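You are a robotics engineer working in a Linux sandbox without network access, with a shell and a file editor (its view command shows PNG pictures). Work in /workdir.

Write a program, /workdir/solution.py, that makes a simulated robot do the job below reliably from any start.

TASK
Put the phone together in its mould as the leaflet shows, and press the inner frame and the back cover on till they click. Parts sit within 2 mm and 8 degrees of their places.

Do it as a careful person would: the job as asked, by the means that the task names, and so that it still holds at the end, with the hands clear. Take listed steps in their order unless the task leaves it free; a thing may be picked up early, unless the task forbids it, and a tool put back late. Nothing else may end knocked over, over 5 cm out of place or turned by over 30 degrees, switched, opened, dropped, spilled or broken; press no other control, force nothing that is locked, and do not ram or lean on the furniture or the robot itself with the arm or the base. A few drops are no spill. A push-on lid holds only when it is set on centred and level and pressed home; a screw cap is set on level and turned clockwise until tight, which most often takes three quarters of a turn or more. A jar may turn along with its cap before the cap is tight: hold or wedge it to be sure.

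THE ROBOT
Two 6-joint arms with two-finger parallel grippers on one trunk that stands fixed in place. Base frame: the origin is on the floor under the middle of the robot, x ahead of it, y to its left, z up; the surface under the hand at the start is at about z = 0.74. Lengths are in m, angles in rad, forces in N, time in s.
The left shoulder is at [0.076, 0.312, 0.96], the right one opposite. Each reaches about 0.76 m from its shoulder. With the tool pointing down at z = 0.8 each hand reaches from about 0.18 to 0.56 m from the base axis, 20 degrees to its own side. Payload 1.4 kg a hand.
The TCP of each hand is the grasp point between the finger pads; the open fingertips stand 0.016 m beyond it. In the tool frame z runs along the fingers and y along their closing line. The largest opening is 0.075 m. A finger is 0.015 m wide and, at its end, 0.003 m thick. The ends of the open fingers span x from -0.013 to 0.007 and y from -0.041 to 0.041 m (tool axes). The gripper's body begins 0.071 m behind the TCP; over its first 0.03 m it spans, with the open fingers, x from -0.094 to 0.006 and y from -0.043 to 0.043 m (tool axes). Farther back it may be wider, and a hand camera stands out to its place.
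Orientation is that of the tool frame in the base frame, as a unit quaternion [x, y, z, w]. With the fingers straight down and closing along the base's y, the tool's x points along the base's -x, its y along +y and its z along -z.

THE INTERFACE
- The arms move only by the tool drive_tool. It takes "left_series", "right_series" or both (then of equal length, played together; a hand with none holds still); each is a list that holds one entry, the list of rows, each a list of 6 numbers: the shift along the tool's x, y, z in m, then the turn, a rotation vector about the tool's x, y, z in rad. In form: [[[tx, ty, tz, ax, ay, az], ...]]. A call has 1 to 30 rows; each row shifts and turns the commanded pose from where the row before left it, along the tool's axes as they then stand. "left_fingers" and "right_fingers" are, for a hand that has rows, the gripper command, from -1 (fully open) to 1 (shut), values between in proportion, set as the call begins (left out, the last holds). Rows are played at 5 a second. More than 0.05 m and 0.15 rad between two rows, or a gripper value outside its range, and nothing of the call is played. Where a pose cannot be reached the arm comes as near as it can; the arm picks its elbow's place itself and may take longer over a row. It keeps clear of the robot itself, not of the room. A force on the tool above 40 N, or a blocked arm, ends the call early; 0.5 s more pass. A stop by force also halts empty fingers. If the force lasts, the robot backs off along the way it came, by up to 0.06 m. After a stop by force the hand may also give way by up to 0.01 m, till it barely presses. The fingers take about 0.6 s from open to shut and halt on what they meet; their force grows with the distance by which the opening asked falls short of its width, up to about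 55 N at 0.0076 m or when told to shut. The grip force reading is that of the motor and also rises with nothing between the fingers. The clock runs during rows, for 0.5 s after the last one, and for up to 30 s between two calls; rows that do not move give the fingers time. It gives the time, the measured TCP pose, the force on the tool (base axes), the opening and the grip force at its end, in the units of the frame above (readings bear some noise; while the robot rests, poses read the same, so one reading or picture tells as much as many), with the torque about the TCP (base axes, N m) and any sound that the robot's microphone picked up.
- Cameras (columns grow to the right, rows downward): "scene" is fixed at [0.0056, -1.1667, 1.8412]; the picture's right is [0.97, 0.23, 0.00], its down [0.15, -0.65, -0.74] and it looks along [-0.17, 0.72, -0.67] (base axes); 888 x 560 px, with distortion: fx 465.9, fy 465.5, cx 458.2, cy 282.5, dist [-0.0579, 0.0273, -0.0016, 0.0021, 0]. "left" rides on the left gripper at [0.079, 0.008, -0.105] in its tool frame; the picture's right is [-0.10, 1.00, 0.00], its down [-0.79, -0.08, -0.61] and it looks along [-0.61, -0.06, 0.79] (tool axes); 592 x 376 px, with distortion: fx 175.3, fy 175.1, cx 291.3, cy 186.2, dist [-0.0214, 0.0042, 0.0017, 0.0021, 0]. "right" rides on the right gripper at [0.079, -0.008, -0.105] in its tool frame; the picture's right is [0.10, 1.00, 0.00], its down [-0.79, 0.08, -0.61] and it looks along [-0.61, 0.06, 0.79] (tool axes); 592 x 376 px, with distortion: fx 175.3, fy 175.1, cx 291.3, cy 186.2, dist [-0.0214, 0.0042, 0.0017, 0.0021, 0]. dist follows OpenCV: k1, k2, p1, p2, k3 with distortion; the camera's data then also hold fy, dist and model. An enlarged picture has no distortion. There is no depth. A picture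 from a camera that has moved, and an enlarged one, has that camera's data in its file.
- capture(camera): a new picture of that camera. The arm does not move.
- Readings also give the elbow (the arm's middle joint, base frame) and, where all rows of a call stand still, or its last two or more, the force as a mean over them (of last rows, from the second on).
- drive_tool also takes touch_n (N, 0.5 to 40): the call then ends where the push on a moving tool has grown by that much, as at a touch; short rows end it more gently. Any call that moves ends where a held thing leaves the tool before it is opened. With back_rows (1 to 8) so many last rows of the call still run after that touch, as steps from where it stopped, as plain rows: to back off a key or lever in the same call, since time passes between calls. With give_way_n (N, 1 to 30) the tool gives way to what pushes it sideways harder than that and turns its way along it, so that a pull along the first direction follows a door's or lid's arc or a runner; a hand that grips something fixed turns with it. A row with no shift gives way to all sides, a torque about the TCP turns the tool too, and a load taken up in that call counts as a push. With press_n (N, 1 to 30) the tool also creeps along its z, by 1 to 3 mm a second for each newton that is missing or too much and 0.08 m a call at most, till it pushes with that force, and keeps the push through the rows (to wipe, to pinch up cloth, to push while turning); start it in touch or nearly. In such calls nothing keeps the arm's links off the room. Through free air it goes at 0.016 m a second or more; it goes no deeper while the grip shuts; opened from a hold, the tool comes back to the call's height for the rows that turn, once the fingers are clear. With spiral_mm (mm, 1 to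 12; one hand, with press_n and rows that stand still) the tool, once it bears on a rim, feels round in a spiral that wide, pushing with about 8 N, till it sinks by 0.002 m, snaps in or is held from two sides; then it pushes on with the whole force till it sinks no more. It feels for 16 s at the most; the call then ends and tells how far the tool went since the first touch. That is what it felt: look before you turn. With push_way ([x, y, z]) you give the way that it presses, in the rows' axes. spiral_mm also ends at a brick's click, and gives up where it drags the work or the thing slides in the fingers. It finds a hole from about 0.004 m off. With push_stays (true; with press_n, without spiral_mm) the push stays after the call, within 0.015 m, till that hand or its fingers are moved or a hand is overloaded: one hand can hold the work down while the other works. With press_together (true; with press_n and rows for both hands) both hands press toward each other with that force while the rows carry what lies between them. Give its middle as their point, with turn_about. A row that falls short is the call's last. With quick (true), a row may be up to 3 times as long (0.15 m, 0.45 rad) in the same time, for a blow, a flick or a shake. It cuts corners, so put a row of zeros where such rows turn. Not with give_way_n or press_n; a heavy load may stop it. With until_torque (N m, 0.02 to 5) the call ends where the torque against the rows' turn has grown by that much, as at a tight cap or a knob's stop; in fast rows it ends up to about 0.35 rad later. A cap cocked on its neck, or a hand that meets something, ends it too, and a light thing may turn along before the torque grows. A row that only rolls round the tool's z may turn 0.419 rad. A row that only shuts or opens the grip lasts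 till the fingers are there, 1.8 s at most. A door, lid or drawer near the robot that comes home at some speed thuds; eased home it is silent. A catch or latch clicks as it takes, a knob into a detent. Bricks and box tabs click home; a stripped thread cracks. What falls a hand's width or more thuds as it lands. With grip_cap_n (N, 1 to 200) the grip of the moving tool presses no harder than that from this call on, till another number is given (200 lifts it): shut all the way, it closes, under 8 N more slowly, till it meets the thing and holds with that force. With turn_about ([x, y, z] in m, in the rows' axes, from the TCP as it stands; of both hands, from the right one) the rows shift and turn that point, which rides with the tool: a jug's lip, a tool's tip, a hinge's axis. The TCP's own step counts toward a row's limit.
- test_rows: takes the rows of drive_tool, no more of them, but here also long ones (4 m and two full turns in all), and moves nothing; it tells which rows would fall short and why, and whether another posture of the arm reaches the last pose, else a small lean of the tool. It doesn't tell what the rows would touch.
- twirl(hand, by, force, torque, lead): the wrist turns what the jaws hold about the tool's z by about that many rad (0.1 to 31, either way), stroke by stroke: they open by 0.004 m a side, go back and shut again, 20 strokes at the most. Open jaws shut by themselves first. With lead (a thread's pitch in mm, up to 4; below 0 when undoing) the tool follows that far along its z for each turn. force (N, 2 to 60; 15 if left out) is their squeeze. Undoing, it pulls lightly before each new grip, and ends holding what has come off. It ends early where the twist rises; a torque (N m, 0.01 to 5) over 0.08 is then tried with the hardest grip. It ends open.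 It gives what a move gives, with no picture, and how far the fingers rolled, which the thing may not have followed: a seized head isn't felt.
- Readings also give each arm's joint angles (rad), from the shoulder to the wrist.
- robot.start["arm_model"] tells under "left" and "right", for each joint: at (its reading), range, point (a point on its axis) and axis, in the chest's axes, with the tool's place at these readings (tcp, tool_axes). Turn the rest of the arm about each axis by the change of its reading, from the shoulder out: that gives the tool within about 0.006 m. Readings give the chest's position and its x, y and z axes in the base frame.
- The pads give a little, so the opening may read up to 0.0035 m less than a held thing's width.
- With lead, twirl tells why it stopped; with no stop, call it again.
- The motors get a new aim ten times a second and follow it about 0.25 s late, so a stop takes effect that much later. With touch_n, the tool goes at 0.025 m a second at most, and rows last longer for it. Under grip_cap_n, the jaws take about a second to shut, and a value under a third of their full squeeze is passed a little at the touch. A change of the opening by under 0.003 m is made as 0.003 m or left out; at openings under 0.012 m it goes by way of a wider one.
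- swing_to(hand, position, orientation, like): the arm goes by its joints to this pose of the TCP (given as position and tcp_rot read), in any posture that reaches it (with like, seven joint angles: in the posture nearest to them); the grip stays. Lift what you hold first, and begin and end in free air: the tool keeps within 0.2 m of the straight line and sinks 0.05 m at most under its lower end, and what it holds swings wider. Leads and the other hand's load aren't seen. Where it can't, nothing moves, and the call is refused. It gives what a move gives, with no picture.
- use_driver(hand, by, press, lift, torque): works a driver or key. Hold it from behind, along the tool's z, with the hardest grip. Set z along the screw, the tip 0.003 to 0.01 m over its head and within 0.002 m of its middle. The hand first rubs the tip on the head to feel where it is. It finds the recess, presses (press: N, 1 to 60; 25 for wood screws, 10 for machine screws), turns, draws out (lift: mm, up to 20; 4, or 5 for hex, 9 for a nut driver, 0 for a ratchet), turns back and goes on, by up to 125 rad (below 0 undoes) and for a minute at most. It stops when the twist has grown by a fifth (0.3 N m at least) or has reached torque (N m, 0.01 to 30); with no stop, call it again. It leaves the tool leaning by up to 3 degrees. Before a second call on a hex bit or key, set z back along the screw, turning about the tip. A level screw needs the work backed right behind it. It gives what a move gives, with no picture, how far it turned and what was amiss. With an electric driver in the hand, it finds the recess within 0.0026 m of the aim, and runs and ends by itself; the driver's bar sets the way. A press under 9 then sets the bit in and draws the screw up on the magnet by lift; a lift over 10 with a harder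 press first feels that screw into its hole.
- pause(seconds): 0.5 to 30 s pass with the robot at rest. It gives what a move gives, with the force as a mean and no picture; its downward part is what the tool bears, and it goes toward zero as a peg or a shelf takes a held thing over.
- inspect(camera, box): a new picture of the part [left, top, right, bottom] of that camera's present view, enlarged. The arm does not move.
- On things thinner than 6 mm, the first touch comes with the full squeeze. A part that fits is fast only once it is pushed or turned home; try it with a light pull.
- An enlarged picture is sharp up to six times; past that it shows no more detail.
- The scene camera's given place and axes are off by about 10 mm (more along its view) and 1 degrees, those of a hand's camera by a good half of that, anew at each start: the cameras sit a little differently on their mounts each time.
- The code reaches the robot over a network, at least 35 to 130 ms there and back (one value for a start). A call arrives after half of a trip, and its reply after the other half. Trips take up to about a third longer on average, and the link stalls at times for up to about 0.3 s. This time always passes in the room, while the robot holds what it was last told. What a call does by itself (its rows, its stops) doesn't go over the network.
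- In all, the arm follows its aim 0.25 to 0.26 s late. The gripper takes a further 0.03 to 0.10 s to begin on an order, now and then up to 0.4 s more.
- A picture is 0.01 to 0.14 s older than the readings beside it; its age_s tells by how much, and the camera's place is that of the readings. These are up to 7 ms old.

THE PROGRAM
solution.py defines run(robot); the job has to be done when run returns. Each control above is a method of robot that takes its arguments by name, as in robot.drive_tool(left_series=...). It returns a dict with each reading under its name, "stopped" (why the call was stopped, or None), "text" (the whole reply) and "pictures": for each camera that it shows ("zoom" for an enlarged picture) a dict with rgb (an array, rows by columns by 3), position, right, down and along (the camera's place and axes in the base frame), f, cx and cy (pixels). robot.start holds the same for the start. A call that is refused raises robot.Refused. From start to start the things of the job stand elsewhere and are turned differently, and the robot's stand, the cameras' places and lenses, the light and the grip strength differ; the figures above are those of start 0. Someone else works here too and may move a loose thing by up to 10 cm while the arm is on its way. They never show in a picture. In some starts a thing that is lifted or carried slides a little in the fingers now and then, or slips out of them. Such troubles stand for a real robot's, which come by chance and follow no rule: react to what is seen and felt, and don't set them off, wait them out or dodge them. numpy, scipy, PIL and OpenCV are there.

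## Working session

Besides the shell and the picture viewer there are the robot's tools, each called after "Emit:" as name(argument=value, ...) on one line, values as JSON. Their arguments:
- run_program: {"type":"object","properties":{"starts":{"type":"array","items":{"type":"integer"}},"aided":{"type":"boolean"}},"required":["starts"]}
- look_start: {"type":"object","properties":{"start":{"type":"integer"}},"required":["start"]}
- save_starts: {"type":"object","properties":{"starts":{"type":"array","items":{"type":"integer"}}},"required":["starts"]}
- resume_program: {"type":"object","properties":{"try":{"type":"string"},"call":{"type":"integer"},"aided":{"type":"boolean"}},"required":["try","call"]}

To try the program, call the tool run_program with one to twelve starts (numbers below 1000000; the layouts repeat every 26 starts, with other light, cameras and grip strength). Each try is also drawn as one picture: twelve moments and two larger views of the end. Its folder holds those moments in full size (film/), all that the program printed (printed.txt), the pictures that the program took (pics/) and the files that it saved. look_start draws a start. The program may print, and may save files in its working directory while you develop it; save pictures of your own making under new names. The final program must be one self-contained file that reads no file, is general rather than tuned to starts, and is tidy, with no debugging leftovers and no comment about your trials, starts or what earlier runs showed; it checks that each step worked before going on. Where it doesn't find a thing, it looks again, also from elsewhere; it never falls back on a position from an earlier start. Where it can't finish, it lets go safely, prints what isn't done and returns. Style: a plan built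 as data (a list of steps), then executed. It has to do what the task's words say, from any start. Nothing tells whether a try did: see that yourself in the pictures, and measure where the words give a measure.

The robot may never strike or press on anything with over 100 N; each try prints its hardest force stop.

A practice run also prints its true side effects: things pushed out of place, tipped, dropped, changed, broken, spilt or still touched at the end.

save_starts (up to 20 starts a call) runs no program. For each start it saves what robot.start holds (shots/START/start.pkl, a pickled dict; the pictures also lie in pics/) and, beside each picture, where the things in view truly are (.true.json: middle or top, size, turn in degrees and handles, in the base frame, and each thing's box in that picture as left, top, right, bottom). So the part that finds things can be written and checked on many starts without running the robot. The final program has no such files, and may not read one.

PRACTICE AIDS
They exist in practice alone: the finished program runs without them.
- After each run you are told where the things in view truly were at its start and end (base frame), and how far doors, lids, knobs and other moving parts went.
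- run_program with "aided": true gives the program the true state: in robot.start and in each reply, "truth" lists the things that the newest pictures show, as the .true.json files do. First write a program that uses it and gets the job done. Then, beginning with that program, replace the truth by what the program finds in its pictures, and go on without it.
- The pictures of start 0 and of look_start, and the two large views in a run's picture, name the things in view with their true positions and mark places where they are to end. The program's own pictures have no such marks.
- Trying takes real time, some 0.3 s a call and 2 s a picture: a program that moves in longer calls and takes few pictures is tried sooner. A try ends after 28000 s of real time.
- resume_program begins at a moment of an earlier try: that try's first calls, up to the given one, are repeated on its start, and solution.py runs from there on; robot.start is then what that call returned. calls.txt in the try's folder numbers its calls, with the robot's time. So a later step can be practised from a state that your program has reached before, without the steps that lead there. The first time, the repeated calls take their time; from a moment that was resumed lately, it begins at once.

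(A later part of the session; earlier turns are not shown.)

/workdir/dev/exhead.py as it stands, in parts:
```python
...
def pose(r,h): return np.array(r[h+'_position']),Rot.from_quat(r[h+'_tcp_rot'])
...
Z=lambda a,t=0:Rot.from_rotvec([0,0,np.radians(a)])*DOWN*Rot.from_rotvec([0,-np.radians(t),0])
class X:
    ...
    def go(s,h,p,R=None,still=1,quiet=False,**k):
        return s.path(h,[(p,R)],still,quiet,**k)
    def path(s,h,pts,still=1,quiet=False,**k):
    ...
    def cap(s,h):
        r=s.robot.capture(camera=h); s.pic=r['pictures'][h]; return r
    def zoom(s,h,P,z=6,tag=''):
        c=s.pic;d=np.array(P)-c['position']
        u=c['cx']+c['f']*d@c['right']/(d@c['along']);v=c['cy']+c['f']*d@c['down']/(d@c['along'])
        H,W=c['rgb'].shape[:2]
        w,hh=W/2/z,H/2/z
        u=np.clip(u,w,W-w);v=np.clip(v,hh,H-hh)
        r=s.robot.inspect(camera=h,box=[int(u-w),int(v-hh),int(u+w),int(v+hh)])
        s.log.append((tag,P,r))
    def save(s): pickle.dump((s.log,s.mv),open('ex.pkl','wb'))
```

View /tmp/a.png

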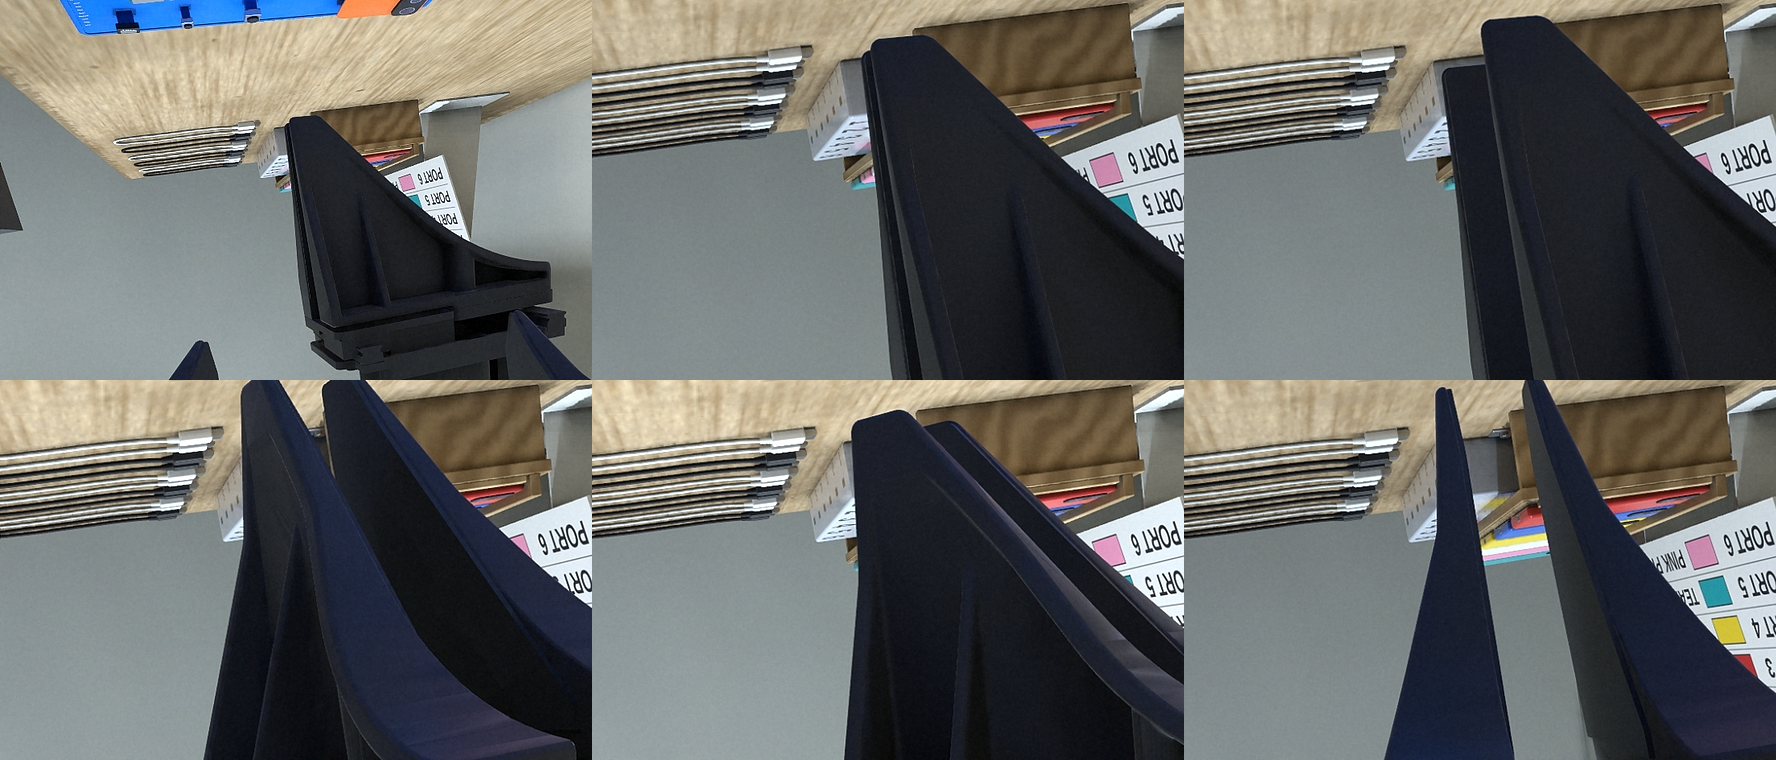

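```bash
cd /workdir; cat > dev/geo0.py <<'E'
import pickle,numpy as np,cv2
from scipy.spatial.transform import Rotation as Rot
from scipy.optimize import least_squares
from scipy.ndimage import map_coordinates
np.set_printoptions(precision=3,suppress=True,linewidth=200)
log=pickle.load(open('runs/006_start4/ex1.pkl','rb'))
V={}
for tag,P,r in log: V.setdefault(tag,[]).append(r['pictures']['zoom'])
# mould frame (mm): X toward camera end, Y away from robot, z=0 at plate top (0.753)
RM=Rot.from_rotvec([0,0,-np.pi/2]).as_matrix();TM=np.array([0.393,-0.065,0.753])
def campose(c):
    R=np.array([c['right'],c['down'],c['along']]);u,_,v=np.linalg.svd(R);R=u@v
    return R@RM, RM.T@(c['position']-TM)*1000
def proj(c,R,C,P):
    d=(P-C)@R.T
    return np.stack([c['cx']+c['f']*d[...,0]/d[...,2],c['cy']+c['f']*d[...,1]/d[...,2]],-1)
def rect(cs,R,C,z,x0=-100,x1=100,y0=-58,y1=58,s=9):
    X,Y=np.meshgrid(np.arange(x0,x1,1/s),np.arange(y1,y0,-1/s))
    P=np.stack([X,Y,0*X+z],-1);out=np.zeros(X.shape+(3,),np.uint8)
    for c in sorted(cs,key=lambda c:c['f']):
        uv=proj(c,R,C,P).astype(np.float32)
        im=cv2.remap(c['rgb'],uv[...,0],uv[...,1],cv2.INTER_CUBIC)
        m=(uv[...,0]>1)&(uv[...,0]<590)&(uv[...,1]>1)&(uv[...,1]<378)
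        out[m]=im[m]
    return out
def upd(R,C,x): return R@Rot.from_rotvec(x[:3]).as_matrix(),C+x[3:6]
def platefit(c,R,C):
    im=c['rgb'].astype(float);ch=(im[...,2]-im[...,0])/(im.sum(2)+30)
    for rng in (40,20,8,3,3):
        P=[];N=[]
        for s in (-1,1):
            for t in np.arange(-80,81,4): P.append([t,51*s,0]);N.append([0,s,0])
            for t in np.arange(-42,43,3): P.append([92*s,t,0]);N.append([s,0,0])
        P=np.array(P,float);N=np.array(N,float)
        u=proj(c,R,C,P);T=np.cross(N,[0,0,1]);t=proj(c,R,C,P+T)-u;t/=np.linalg.norm(t,axis=1)[:,None]
        n=t[:,::-1]*[1,-1];n*=np.sign(((proj(c,R,C,P+N)-u)*n).sum(1))[:,None]
        k=np.arange(-rng,rng+.1,.25);S=u[:,None]+k[None,:,None]*n[:,None]
        pr=map_coordinates(ch,[S[...,1],S[...,0]],order=1,cval=np.nan)
        g=pr[:,4:]-pr[:,:-4];g=np.nan_to_num(g);j=g.argmax(1);ok=g.max(1)>0.08
        m=u+k[2:-2][j][:,None]*n
        f=lambda x:((proj(c,*upd(R,C,x),P[ok])-m[ok])*n[ok]).sum(1)
        r=least_squares(f,np.zeros(6),loss='cauchy',f_scale=max(.5,rng/10),x_scale=[.01]*3+[1]*3);R,C=upd(R,C,r.x)
    print(ok.sum(),np.median(abs(r.fun)))
    return R,C
if __name__=='__main__':
  poses={}
  for tag in 'ABC':
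    c=V[tag][0];R0,C0=campose(c);R,C=platefit(c,R0,C0);poses[tag]=(R,C)
    print(tag,C0,C,np.degrees(Rot.from_matrix(R0.T@R).as_rotvec()))
    cv2.imwrite(f'/tmp/rect{tag}.png',rect(V[tag],R,C,2.0)[...,::-1])
  pickle.dump(poses,open('dev/poses0.pkl','wb'))
E
python3 dev/geo0.py
```

```text
89 0.23432040332456003
A [  5.2 -14.9 155.9] [ -1.344  -7.376 145.057] [-1.332  0.412  1.805]
127 0.23869813264737777
B [  8.6 -62.8 147.4] [  2.709 -54.481 136.116] [-1.264  0.892  2.068]
94 0.2540601676067096
C [114.9   6.6 147.2] [106.026   0.15  140.444] [-1.362  0.996  2.068]
```

View /tmp/rectB.png

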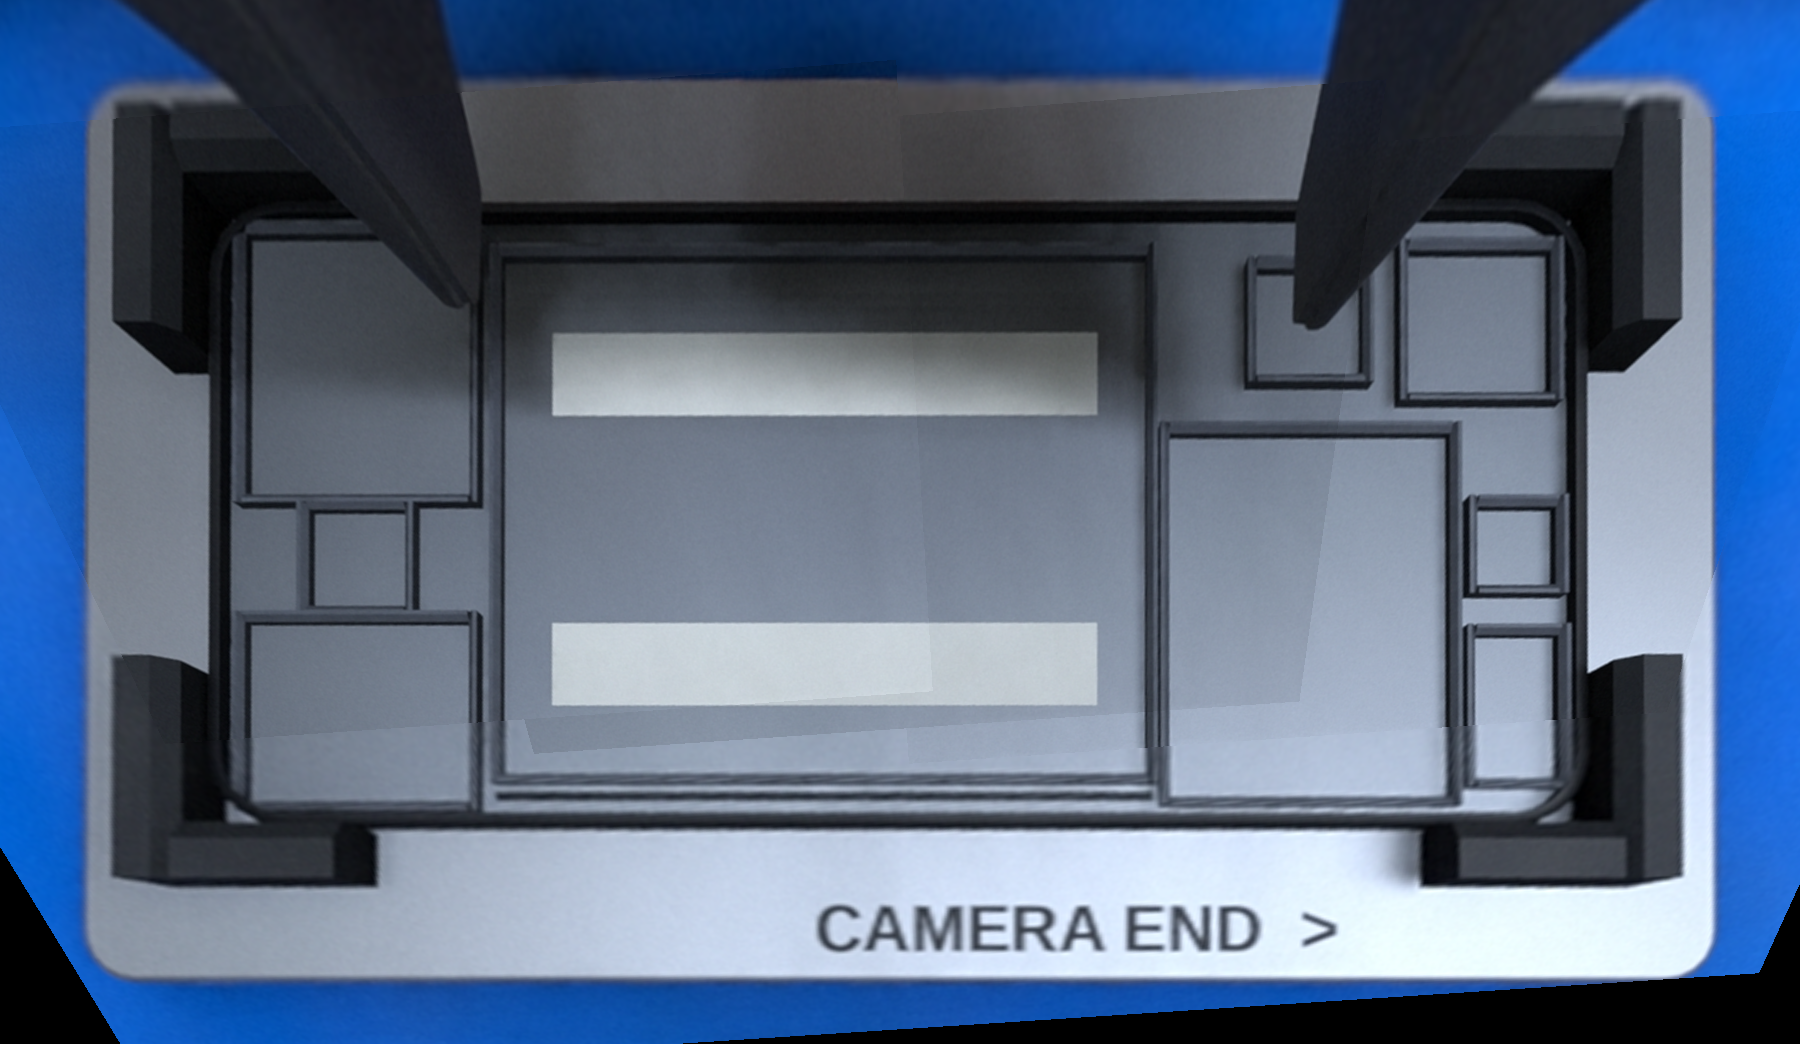

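```bash
cd /workdir; cat dev/exhead.py - > solution.py <<'E'
def run(robot):
    x=X(robot)
    M=np.array([0.393,-0.015,0.755])
    W=lambda X,Y,z=0:M+np.array([Y,-X,z])/1000
    x.go('left',[0.27,0.35,0.966])
    n=[0]
    def view(h,P,yaw,tiles,back=0.0,z=0.815,tilt=0):
        R=Z(yaw,tilt);p=np.array([P[0],P[1],z])+back*R.apply([-1,0,0])
        x.go(h,p,R,still=3);x.cap(h);n[0]+=1
        for Q,zm in tiles: x.zoom(h,Q,zm,f'{h[0]}{n[0]}')
    mt=[(M,1.8),(W(52,0),4),(W(-52,0),4)]
    def fingers(h,P):
        x.go(h,P,Z(0));x.cap(h)
        for g in (-1,-0.5,0,0.4,0.75,1,-1):
            r=x.go(h,P,Z(0),still=6,**{h+'_fingers':g})
            p,R=pose(r,h);w=r[h+'_grip_width']
            x.zoom(h,p+R.apply([0,0,-0.012]),3,f'F{h[0]}')
            if g==-1:
                for s in (-1,1): x.zoom(h,p+R.apply([0,s*w/2,0.005]),6,f'F{h[0]}')
            else: x.zoom(h,p+R.apply([0,0,0.005]),6,f'F{h[0]}')
    x.go('right',[0.38,-0.12,0.87],Z(0))
    for yaw in (-50,0,45,90,135): view('right',M,yaw,mt,0.035)
    for yaw in (110,0):
        view('right',W(150,-55),yaw,[(W(150,-55),5),(M,1.6),(W(170,-30),2)],0.01)
        view('right',W(205,-60),yaw,[(W(205,-80),6),(W(205,-40),6),(M,1.6)],0.02)
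        view('right',W(170,5),yaw,[(W(200,5),6),(W(140,5),6),(M,1.6)],0.02)
        view('right',W(148,105),yaw,[(W(148,105),2),(W(195,115),5),(M,1.6)],0.0,z=0.82)
    x.go('right',[0.33,-0.12,0.83],Z(0))
    fingers('right',W(140,-30,60))
    x.go('right',[0.30,-0.30,0.90],Z(0))
    x.go('left',[0.38,0.10,0.87],Z(0))
    for yaw in (20,-90,-135): view('left',M,yaw,mt,0.035)
    for yaw in (-110,0):
        view('left',W(-170,-55),yaw,[(W(-140,-55),6),(W(-200,-55),6),(M,1.6)],0.01)
        view('left',W(-140,5),yaw,[(W(-140,5),6),(M,1.6)],0.01)
        view('left',W(-148,105),yaw,[(W(-148,105),2),(W(-100,105),4),(W(-195,105),4),(M,1.6)],0.0,z=0.82)
        view('left',W(-20,95),yaw,[(W(0,108),4),(M,1.6)],0.0,z=0.82,tilt=10)
    fingers('left',W(-170,-20,60))
    x.save()
E
```

```text
(no output)
```

Emit:
run_program(starts=[5,8])

```text
start 5: the program ran to its end; ended at 108 s after 173 calls; force stops 0; side effects: none; picture: runs/008_start5/film.png
truly, at the start (base frame, m): green logic board middle [0.338, -0.165, 0.752], turned -87.0 degrees; yellow charging board middle [0.338, 0.125, 0.752], turned -94.0 degrees; large rear camera middle [0.398, -0.155, 0.753], turned -84.0 degrees; small rear camera middle [0.398, -0.215, 0.753], turned -92.0 degrees; tiny selfie camera middle [0.353, -0.22, 0.752], turned -87.0 degrees; earpiece middle [0.313, -0.22, 0.752], turned -94.0 degrees; loudspeaker middle [0.338, 0.185, 0.752], turned -84.0 degrees; vibration motor middle [0.398, 0.125, 0.752], turned -92.0 degrees; slim battery middle [0.501, -0.015, 0.752], turned -87.0 degrees; dark blue inner frame middle [0.498, 0.133, 0.752], turned -90.0 degrees; orange back cover middle [0.498, -0.163, 0.752], turned -90.0 degrees; stripped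 phone chassis middle [0.393, -0.015, 0.755], turned -90.0 degrees; aluminium phone mould middle [0.393, -0.015, 0.753], turned -90.0 degrees; blue parts mat middle [0.413, -0.015, 0.745], turned -90.0 degrees; phone leaflet middle [0.673, 0.044, 0.873], turned -91.0 degrees
truly, at the end (base frame, m): green logic board middle [0.338, -0.165, 0.752], turned -87.0 degrees; yellow charging board middle [0.338, 0.125, 0.752], turned -94.0 degrees; large rear camera middle [0.398, -0.155, 0.753], turned -84.0 degrees; small rear camera middle [0.398, -0.215, 0.753], turned -92.0 degrees; tiny selfie camera middle [0.353, -0.22, 0.752], turned -87.0 degrees; earpiece middle [0.313, -0.22, 0.752], turned -94.0 degrees; loudspeaker middle [0.338, 0.185, 0.752], turned -84.0 degrees; vibration motor middle [0.398, 0.125, 0.752], turned -92.0 degrees; slim battery middle [0.501, -0.015, 0.752], turned -87.0 degrees; dark blue inner frame middle [0.498, 0.133, 0.752], turned -90.0 degrees; orange back cover middle [0.498, -0.163, 0.752], turned -90.0 degrees; stripped phone chassis middle [0.393, -0.015, 0.755], turned -90.0 degrees; aluminium phone mould middle [0.393, -0.015, 0.753], turned -90.0 degrees; blue parts mat middle [0.413, -0.015, 0.745], turned -90.0 degrees; phone leaflet middle [0.673, 0.044, 0.873], turned -91.0 degrees
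 1.063, 1.574, 0.496] None []
GO [ 0.426 -0.003  0.815] [1.7 0.8 4.4] [ 0.7 -0.7  0.2] [-6.5, 5.3, 0.2] [0.613, 1.028, 0.0, 0.927, 1.169, 1.573, 0.958] None []
GO [ 0.393 -0.05   0.815] [-2.   3.9 -8.5] [ 0.8  1.1 -0.6] [6.8, -6.7, -1.6] [0.867, 1.196, 0.0, 0.658, 1.311, 1.573, -0.693] None []
GO [ 0.368 -0.04   0.815] [-0.5  3.5 -7.4] [ 1.4  0.3 -0.5] [4.4, -6.2, -0.3] [0.925, 0.897, 0.0, 1.225, 1.045, 1.571, -1.422] None []
GO [0.335 0.146 0.815] [-1.4 -0.6 -1.8] [0.7 0.4 0.7] [3.7, -3.7, -1.1] [0.653, 0.405, 0.0, 2.04, 0.71, 1.574, -1.279] None []
GO [0.395 0.116 0.815] [-0.3 -1.9  3.2] [-1.2 -0.1  0.1] [-4.7, 1.9, 0.4] [0.621, 0.586, 0.0, 1.726, 0.81, 1.574, -1.3] None []
GO [0.498 0.133 0.82 ] [ 0.7 -2.3  4.8] [-1.1  0.1  0.1] [-6.9, 2.1, -0.2] [0.463, 0.883, 0.0, 1.18, 1.061, 1.574, -1.459] None []
GO [0.488 0.005 0.82 ] [3.2 1.4 6.4] [-0.9  0.4  0.3] [-1.9, 2.2, 0.6] [0.628, 1.201, 0.0, 0.545, 1.332, 1.414, -1.292] None []
GO [0.348 0.155 0.815] [-3.8 -1.5 -3.2] [0.  1.3 0.6] [4.6, -2.3, -1.4] [0.417, 0.525, 0.0, 1.861, 0.775, 1.562, 0.407] None []
GO [0.408 0.125 0.815] [-0.2 -2.   3.1] [ 0.8 -0.7  0.3] [-5.8, 2.9, -0.3] [0.421, 0.721, 0.0, 1.494, 0.909, 1.562, 0.417] None []
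GO [0.498 0.133 0.82 ] [-0.2 -4.6  5.8] [ 0.7 -0.8 -0.2] [-8.3, 2.4, -0.5] [0.34, 1.101, 0.0, 0.761, 1.262, 1.564, 0.342] None []
GO [0.488 0.005 0.82 ] [ 0.6 -2.4  6.2] [ 0.9 -0.2  0.1] [-5.4, 4.8, 0.5] [0.588, 1.23, 0.0, 0.489, 1.264, 1.656, 0.578] None []
GO [0.373 0.155 0.815] [-2.  -1.1 -3.8] [-0.8  0.8  0.2] [4.3, -1.5, -0.5] [0.394, 0.606, 0.0, 1.73, 0.826, 1.58, 0.391] None []
GO [0.373 0.155 0.815] [-1.9 -0.6 -3.7] [-0.8  0.8  0.2] [3.9, -1.6, -0.9] [0.393, 0.604, 0.0, 1.73, 0.826, 1.58, 0.389] None []
GO [0.373 0.155 0.815] [-2.1 -0.6 -3.7] [-0.7  0.7  0.1] [1.6, -0.6, -1.2] [0.393, 0.602, 0.0, 1.735, 0.822, 1.576, 0.389] None []
GO [0.373 0.155 0.815] [-2.2 -0.7 -3.6] [-0.7  0.7  0.1] [1.7, -0.5, -1.1] [0.393, 0.602, 0.0, 1.735, 0.822, 1.576, 0.391] None []
GO [0.373 0.155 0.815] [-2.1 -0.8 -3.5] [-0.7  0.7  0.1] [0.7, -1.4, -0.7] [0.393, 0.602, 0.0, 1.733, 0.822, 1.576, 0.391] None []
GO [0.373 0.155 0.815] [-2.  -0.7 -3.4] [-0.7  0.7  0.1] [1.1, -1.1, -1.3] [0.393, 0.6, 0.0, 1.733, 0.822, 1.576, 0.391] None []
GO [0.373 0.155 0.815] [-1.9 -0.7 -3.3] [-0.7  0.7  0.1] [0.2, -1.3, -0.8] [0.393, 0.6, 0.0, 1.733, 0.822, 1.576, 0.391] None []
GO [0.373 0.155 0.815] [-1.5 -0.8 -3.1] [-0.6  0.7  0.1] [1.5, -1.8, -1.0] [0.391, 0.6, 0.0, 1.733, 0.822, 1.576, 0.389] None []

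start 8: the program ran to its end; ended at 125 s after 173 calls; force stops 0; side effects: none; picture: runs/008_start8/film.png
truly, at the start (base frame, m): green logic board middle [0.338, -0.165, 0.752], turned -87.0 degrees; yellow charging board middle [0.338, 0.125, 0.752], turned -94.0 degrees; large rear camera middle [0.398, -0.155, 0.753], turned -84.0 degrees; small rear camera middle [0.398, -0.215, 0.753], turned -92.0 degrees; tiny selfie camera middle [0.353, -0.22, 0.752], turned -87.0 degrees; earpiece middle [0.313, -0.22, 0.752], turned -94.0 degrees; loudspeaker middle [0.338, 0.185, 0.752], turned -84.0 degrees; vibration motor middle [0.398, 0.125, 0.752], turned -92.0 degrees; slim battery middle [0.501, -0.015, 0.752], turned -87.0 degrees; dark blue inner frame middle [0.498, 0.133, 0.752], turned -90.0 degrees; orange back cover middle [0.498, -0.163, 0.752], turned -90.0 degrees; stripped phone chassis middle [0.393, -0.015, 0.755], turned -90.0 degrees; aluminium phone mould middle [0.393, -0.015, 0.753], turned -90.0 degrees; blue parts mat middle [0.413, -0.015, 0.745], turned -90.0 degrees
truly, at the end (base frame, m): green logic board middle [0.338, -0.165, 0.752], turned -87.0 degrees; yellow charging board middle [0.338, 0.125, 0.752], turned -94.0 degrees; large rear camera middle [0.398, -0.155, 0.753], turned -84.0 degrees; small rear camera middle [0.398, -0.215, 0.753], turned -92.0 degrees; tiny selfie camera middle [0.353, -0.22, 0.752], turned -87.0 degrees; earpiece middle [0.313, -0.22, 0.752], turned -94.0 degrees; loudspeaker middle [0.338, 0.185, 0.752], turned -84.0 degrees; vibration motor middle [0.398, 0.125, 0.752], turned -92.0 degrees; slim battery middle [0.501, -0.015, 0.752], turned -87.0 degrees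; dark blue inner frame middle [0.498, 0.133, 0.752], turned -90.0 degrees; orange back cover middle [0.498, -0.163, 0.752], turned -90.0 degrees; stripped phone chassis middle [0.393, -0.015, 0.755], turned -90.0 degrees; aluminium phone mould middle [0.393, -0.015, 0.753], turned -90.0 degrees; blue parts mat middle [0.413, -0.015, 0.745], turned -90.0 degrees; phone leaflet middle [0.687, 0.072, 0.873], turned -90.0 degrees
.058, 1.573, 0.49] None []
GO [ 0.426 -0.003  0.815] [ 3.1 -1.1  5.6] [ 1.1 -0.7  0.3] [-5.9, 4.7, -0.3] [0.614, 1.035, 0.0, 0.909, 1.176, 1.571, 0.956] None []
GO [ 0.393 -0.05   0.815] [-1.2  4.4 -8.6] [ 1.2  1.2 -0.6] [0.6, -0.8, -2.0] [0.864, 1.211, 0.0, 0.63, 1.33, 1.569, -0.696] None []
GO [ 0.368 -0.04   0.815] [ 0.3  5.  -7.4] [ 1.4  0.1 -0.6] [4.8, -5.3, -1.6] [0.922, 0.895, 0.0, 1.227, 1.045, 1.569, -1.424] None []
GO [0.335 0.146 0.815] [-2.1 -0.6 -3.4] [1.  0.4 0.8] [2.0, -3.7, -0.6] [0.654, 0.41, 0.0, 2.04, 0.71, 1.573, -1.279] None []
GO [0.395 0.116 0.815] [ 1.1 -3.   3.4] [-0.9 -0.1 -0. ] [-5.3, 2.6, -0.3] [0.621, 0.595, 0.0, 1.71, 0.82, 1.573, -1.297] None []
GO [0.498 0.133 0.82 ] [ 2.  -2.2  5.3] [-1.1  0.2 -0. ] [-6.7, 3.3, -0.1] [0.463, 0.888, 0.0, 1.168, 1.066, 1.576, -1.456] None []
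GO [0.488 0.005 0.82 ] [4.6 2.1 4.4] [-1.2  0.6  0.5] [-9.9, 7.9, -1.7] [0.627, 1.199, 0.0, 0.559, 1.318, 1.419, -1.295] None []
GO [0.348 0.155 0.815] [-3.7 -0.8 -2. ] [0.  1.5 0.8] [4.6, -2.7, -1.3] [0.414, 0.527, 0.0, 1.854, 0.785, 1.56, 0.4] None []
GO [0.408 0.125 0.815] [ 0.9 -1.2  2.7] [ 0.9 -0.6  0.6] [-6.0, 2.5, 0.6] [0.419, 0.724, 0.0, 1.492, 0.909, 1.56, 0.408] None []
GO [0.498 0.133 0.82 ] [ 1.7 -4.1  6.5] [ 0.8 -0.9  0. ] [-10.6, 2.9, -0.1] [0.337, 1.11, 0.0, 0.74, 1.272, 1.562, 0.337] None []
GO [0.488 0.005 0.82 ] [ 1.9 -2.3  5.5] [ 1.3 -0.3  0.1] [-6.4, 5.3, -1.1] [0.585, 1.222, 0.0, 0.511, 1.244, 1.651, 0.574] None []
GO [0.373 0.155 0.815] [-1.7  1.4 -3.6] [-1.1  1.  -0.3] [7.5, -5.0, -1.7] [0.389, 0.606, 0.0, 1.73, 0.829, 1.581, 0.394] None []
GO [0.373 0.155 0.815] [-2.   1.6 -3.7] [-1.1  1.1 -0.3] [4.0, -2.6, -1.7] [0.387, 0.606, 0.0, 1.73, 0.831, 1.581, 0.394] None []
GO [0.373 0.155 0.815] [-2.2  1.7 -3.7] [-1.   1.1 -0.1] [2.7, -1.3, -1.1] [0.387, 0.606, 0.0, 1.73, 0.831, 1.58, 0.389] None []
GO [0.373 0.155 0.815] [-1.6  1.4 -4. ] [-0.9  0.9 -0.1] [3.4, -2.5, -0.5] [0.387, 0.604, 0.0, 1.733, 0.824, 1.58, 0.389] None []
GO [0.373 0.155 0.815] [-1.8  1.3 -3.9] [-0.9  0.9 -0.1] [2.9, -0.8, -1.5] [0.387, 0.604, 0.0, 1.733, 0.826, 1.58, 0.389] None []
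GO [0.373 0.155 0.815] [-1.7  1.2 -3.9] [-0.9  0.9 -0.1] [2.7, -0.5, -1.0] [0.387, 0.604, 0.0, 1.733, 0.824, 1.58, 0.389] None []
GO [0.373 0.155 0.815] [-1.7  1.2 -3.8] [-0.9  0.9 -0.1] [2.7, -2.1, -0.5] [0.387, 0.604, 0.0, 1.733, 0.824, 1.58, 0.389] None []
GO [0.373 0.155 0.815] [-1.7  1.  -3.7] [-0.9  0.8 -0.1] [2.6, -2.0, -1.3] [0.389, 0.604, 0.0, 1.733, 0.824, 1.58, 0.389] None []
```

```bash
cd /workdir; cat > dev/geo1.py <<'E'
import sys;sys.path.insert(0,'dev')
import geo0
from geo0 import *
from scipy.ndimage import gaussian_filter1d
geo0.TM[:]=[0.393,-0.015,0.753]
def load():
    V={}
    for s in (5,8):
        log,mv=pickle.load(open(f'runs/008_start{s}/ex.pkl','rb'))
        for tag,P,r in log:
            c=r['pictures']['zoom'];c['reply']={k:v for k,v in r.items() if k not in('pictures','text')}
            V.setdefault(f'{s}{tag}',[]).append(c)
    return V
def rectpts(cx,cy,w,h,trim,n,sides='NSEW'):
    P=[];N=[]
    for s in sides:
        nx,ny={'N':(0,1),'S':(0,-1),'E':(1,0),'W':(-1,0)}[s]
        k=n[0] if ny else n[1]
        t=np.linspace(-1,1,k)
        P.append(np.c_[cx+nx*w/2+abs(ny)*t*(w/2-trim),cy+ny*h/2+abs(nx)*t*(h/2-trim)]);N.append(np.tile([nx,ny],(k,1)))
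    return np.concatenate(P),np.concatenate(N).astype(float)
def sil(P,N,prof,C):
    prof=np.array(prof,float)
    Q=np.concatenate([P[:,None]+N[:,None]*prof[None,:,:1],np.broadcast_to(prof[None,:,1:],(len(P),len(prof),1))],2)
    r=((Q[...,:2]-C[:2])*N[:,None]).sum(2)/(C[2]-Q[...,2])
    return Q[np.arange(len(P)),r.argmax(1)]
def measure(c,R,C,P,N,cue,rng):
    N3=np.c_[N,0*N[:,0]]
    u=proj(c,R,C,P);t=proj(c,R,C,P+np.cross(N3,[0,0,1]))-u;t/=np.linalg.norm(t,axis=1)[:,None]
    n=t[:,::-1]*[1,-1];n*=np.sign(((proj(c,R,C,P+N3)-u)*n).sum(1))[:,None]
    k=np.arange(-rng-3,rng+3.01,.25)
    S=u[:,None,None]+k[None,:,None,None]*n[:,None,None]+np.arange(-2,3)[None,None,:,None]*t[:,None,None]
    im=c['rgb'].astype(np.float32)
    pr=np.stack([map_coordinates(im[...,i],[S[...,1],S[...,0]],order=1,cval=np.nan).mean(2) for i in range(3)],-1)
    lum=pr.mean(2)
    v={'dark':lum,'bright':-lum,'blue':pr[...,2]-pr[...,0]*1.25}[cue]
    g=gaussian_filter1d(v,2.5,axis=1,order=1,mode='nearest')*4/(np.nanmean(lum,1)[:,None]+20)
    g=g[:,12:-12];k=k[12:-12]
    bad=np.isnan(g).any(1)|(((P-C)@R[2])<20);g=np.nan_to_num(g)
    j=g.argmax(1);jj=np.clip(j,1,len(k)-2);i=np.arange(len(P))
    d=(g[i,jj-1]-g[i,jj+1])/(2*(g[i,jj-1]-2*g[i,jj]+g[i,jj+1])-1e-9)
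    ok=~bad&(j==jj)&(g.max(1)>0.04)
    return u+(k[jj]+.25*np.clip(d,-1,1))[:,None]*n,n,ok
E
cat > dev/geo2.py <<'E'
from geo1 import *
V=load();poses={}
import warnings;warnings.simplefilter('ignore')
for tag,cs in V.items():
    if 'F' in tag or int(tag[2:]) not in (1,2,3,4,5,14,15,16): continue
    c=cs[0];R0,C0=campose(c);R,C=platefit(c,R0,C0);poses[tag]=(R,C)
    print(tag,C0,C-C0,np.degrees(Rot.from_matrix(R0.T@R).as_rotvec()))
pickle.dump(poses,open('dev/poses1.pkl','wb'))
ims=[rect(V[t],*poses[t],3.0,s=2.4) for t in poses]
cv2.imwrite('/tmp/a.png',np.concatenate([np.concatenate(ims[i*4:i*4+4],1) for i in range(4)])[...,::-1])
E
cd /workdir; PYTHONPATH=dev python3 dev/geo2.py
```

```text
Traceback (most recent call last):
  File "/workdir/dev/geo2.py", line 1, in <module>
    from geo1 import *
  File "/workdir/dev/geo1.py", line 2, in <module>
    import geo0
  File "/workdir/dev/geo0.py", line 1, in <module>
    import pickle,numpy as np,cv2
ModuleNotFoundError: No module named 'cv2'
```

View /tmp/a.png

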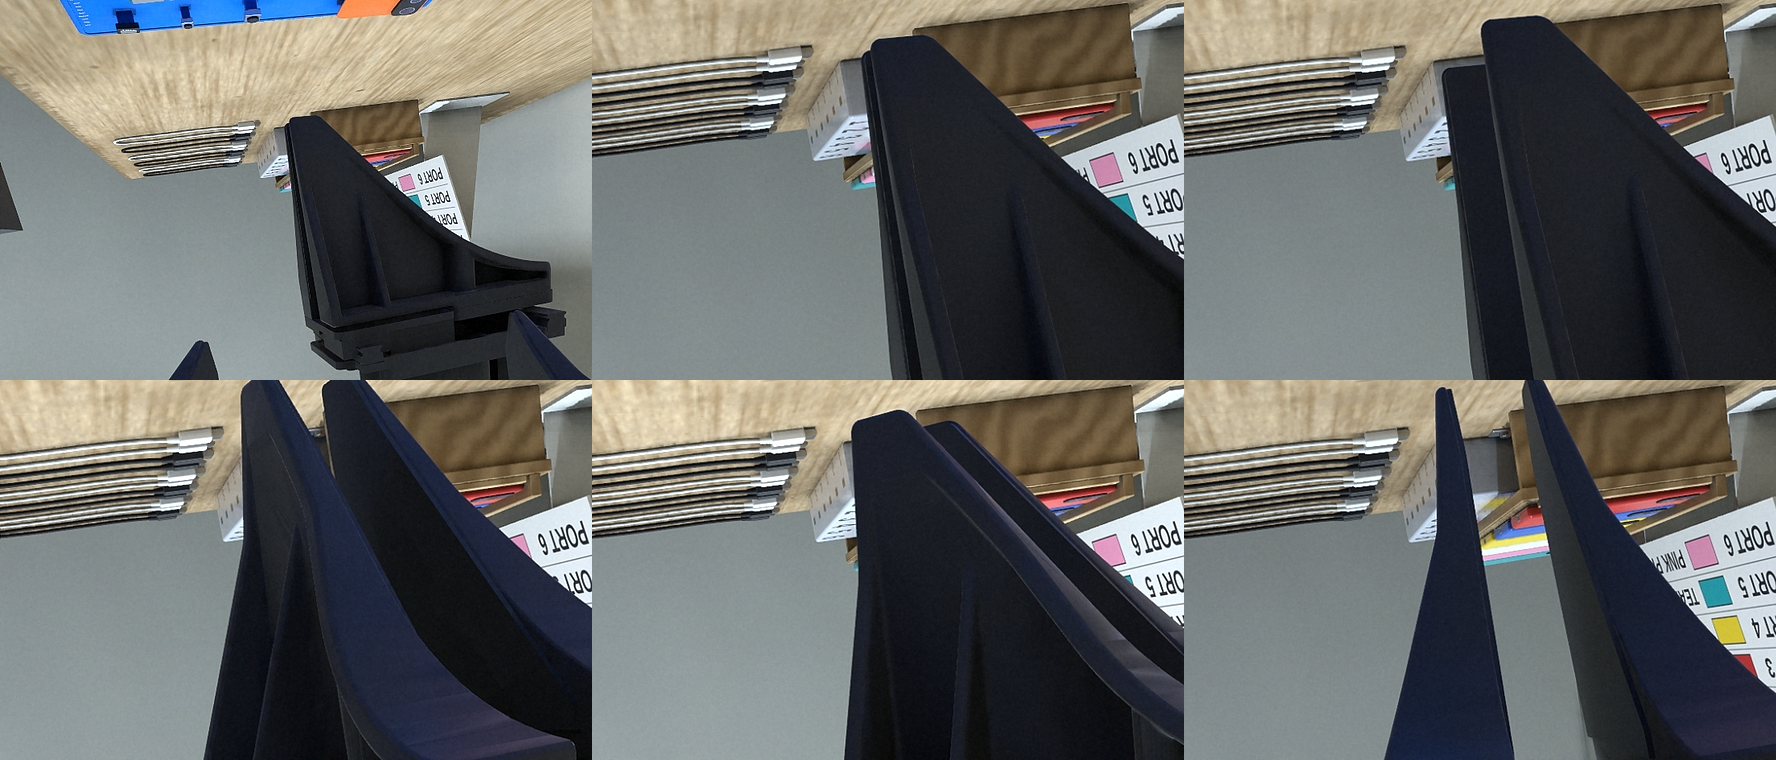

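```bash
cd /workdir; python3 dev/geo2.py
```

```text
111 0.045168015369442045
5r1 [-24.9 -34.8 171.1] [-0.393 14.299 -1.416] [ 1.831 -0.393  6.766]
140 0.24805274984831888
5r2 [  7.7 -41.7 169.7] [-4.337  3.428 -1.577] [ 1.866 -0.198  6.876]
123 0.24472376875487103
5r3 [ 36.2 -24.2 169.1] [ 2.968 -5.092 -3.477] [ 2.285 -0.085  6.876]
101 0.23292952033518352
5r4 [ 45.5   7.2 160.7] [ 13.987 -13.229  -6.642] [0.631 0.556 6.885]
118 0.23717547143156165
5r5 [ 27.1  36.9 160.3] [25.287 -4.419 -8.717] [1.398 0.663 6.858]
132 0.2330313642175362
5l14 [  6.4 -44.1 170.8] [-1.086  4.732 -0.447] [-0.697  0.237  0.336]
95 0.235997769934073
5l15 [-45.7   6.9 160.2] [ 5.987 -4.362 -1.07 ] [-1.022 -0.223  0.295]
111 0.04806661922194126
5l16 [-27.1  37.4 160. ] [ 0.503 -7.396  0.753] [-1.195  0.509  0.23 ]
114 0.039238480103430895
8r1 [-26.4 -35.9 169.5] [-1.731 -4.715 -2.46 ] [-2.582  0.511  3.128]
140 0.24585061275843653
8r2 [  7.1 -41.9 169.7] [-3.578 -5.682 -3.79 ] [-2.322  0.538  3.228]
115 0.011200409309668318
8r3 [ 36.7 -24.8 168.8] [-2.175 -7.44  -1.83 ] [-2.131  0.405  3.19 ]
99 0.23452683004112504
8r4 [ 45.5   8.5 160.3] [ 0.356 -7.19   0.537] [-2.11   0.355  3.093]
115 0.14441115624051082
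8r5 [ 28.7  37.7 160.2] [ 1.728 -6.309  3.541] [-2.324  0.198  3.163]
138 0.24736494324763403
8l14 [  7.9 -42.9 171.8] [-8.234 -0.898  8.791] [ 0.841 -0.648  2.094]
93 0.24597715633077333
8l15 [-45.9   7.9 160.3] [-9.187 11.399  6.392] [ 1.587 -0.973  2.056]
124 0.24281004788962018
8l16 [-28.7  38.4 159.9] [-6.071 12.281  4.305] [ 1.381 -1.083  1.898]
```

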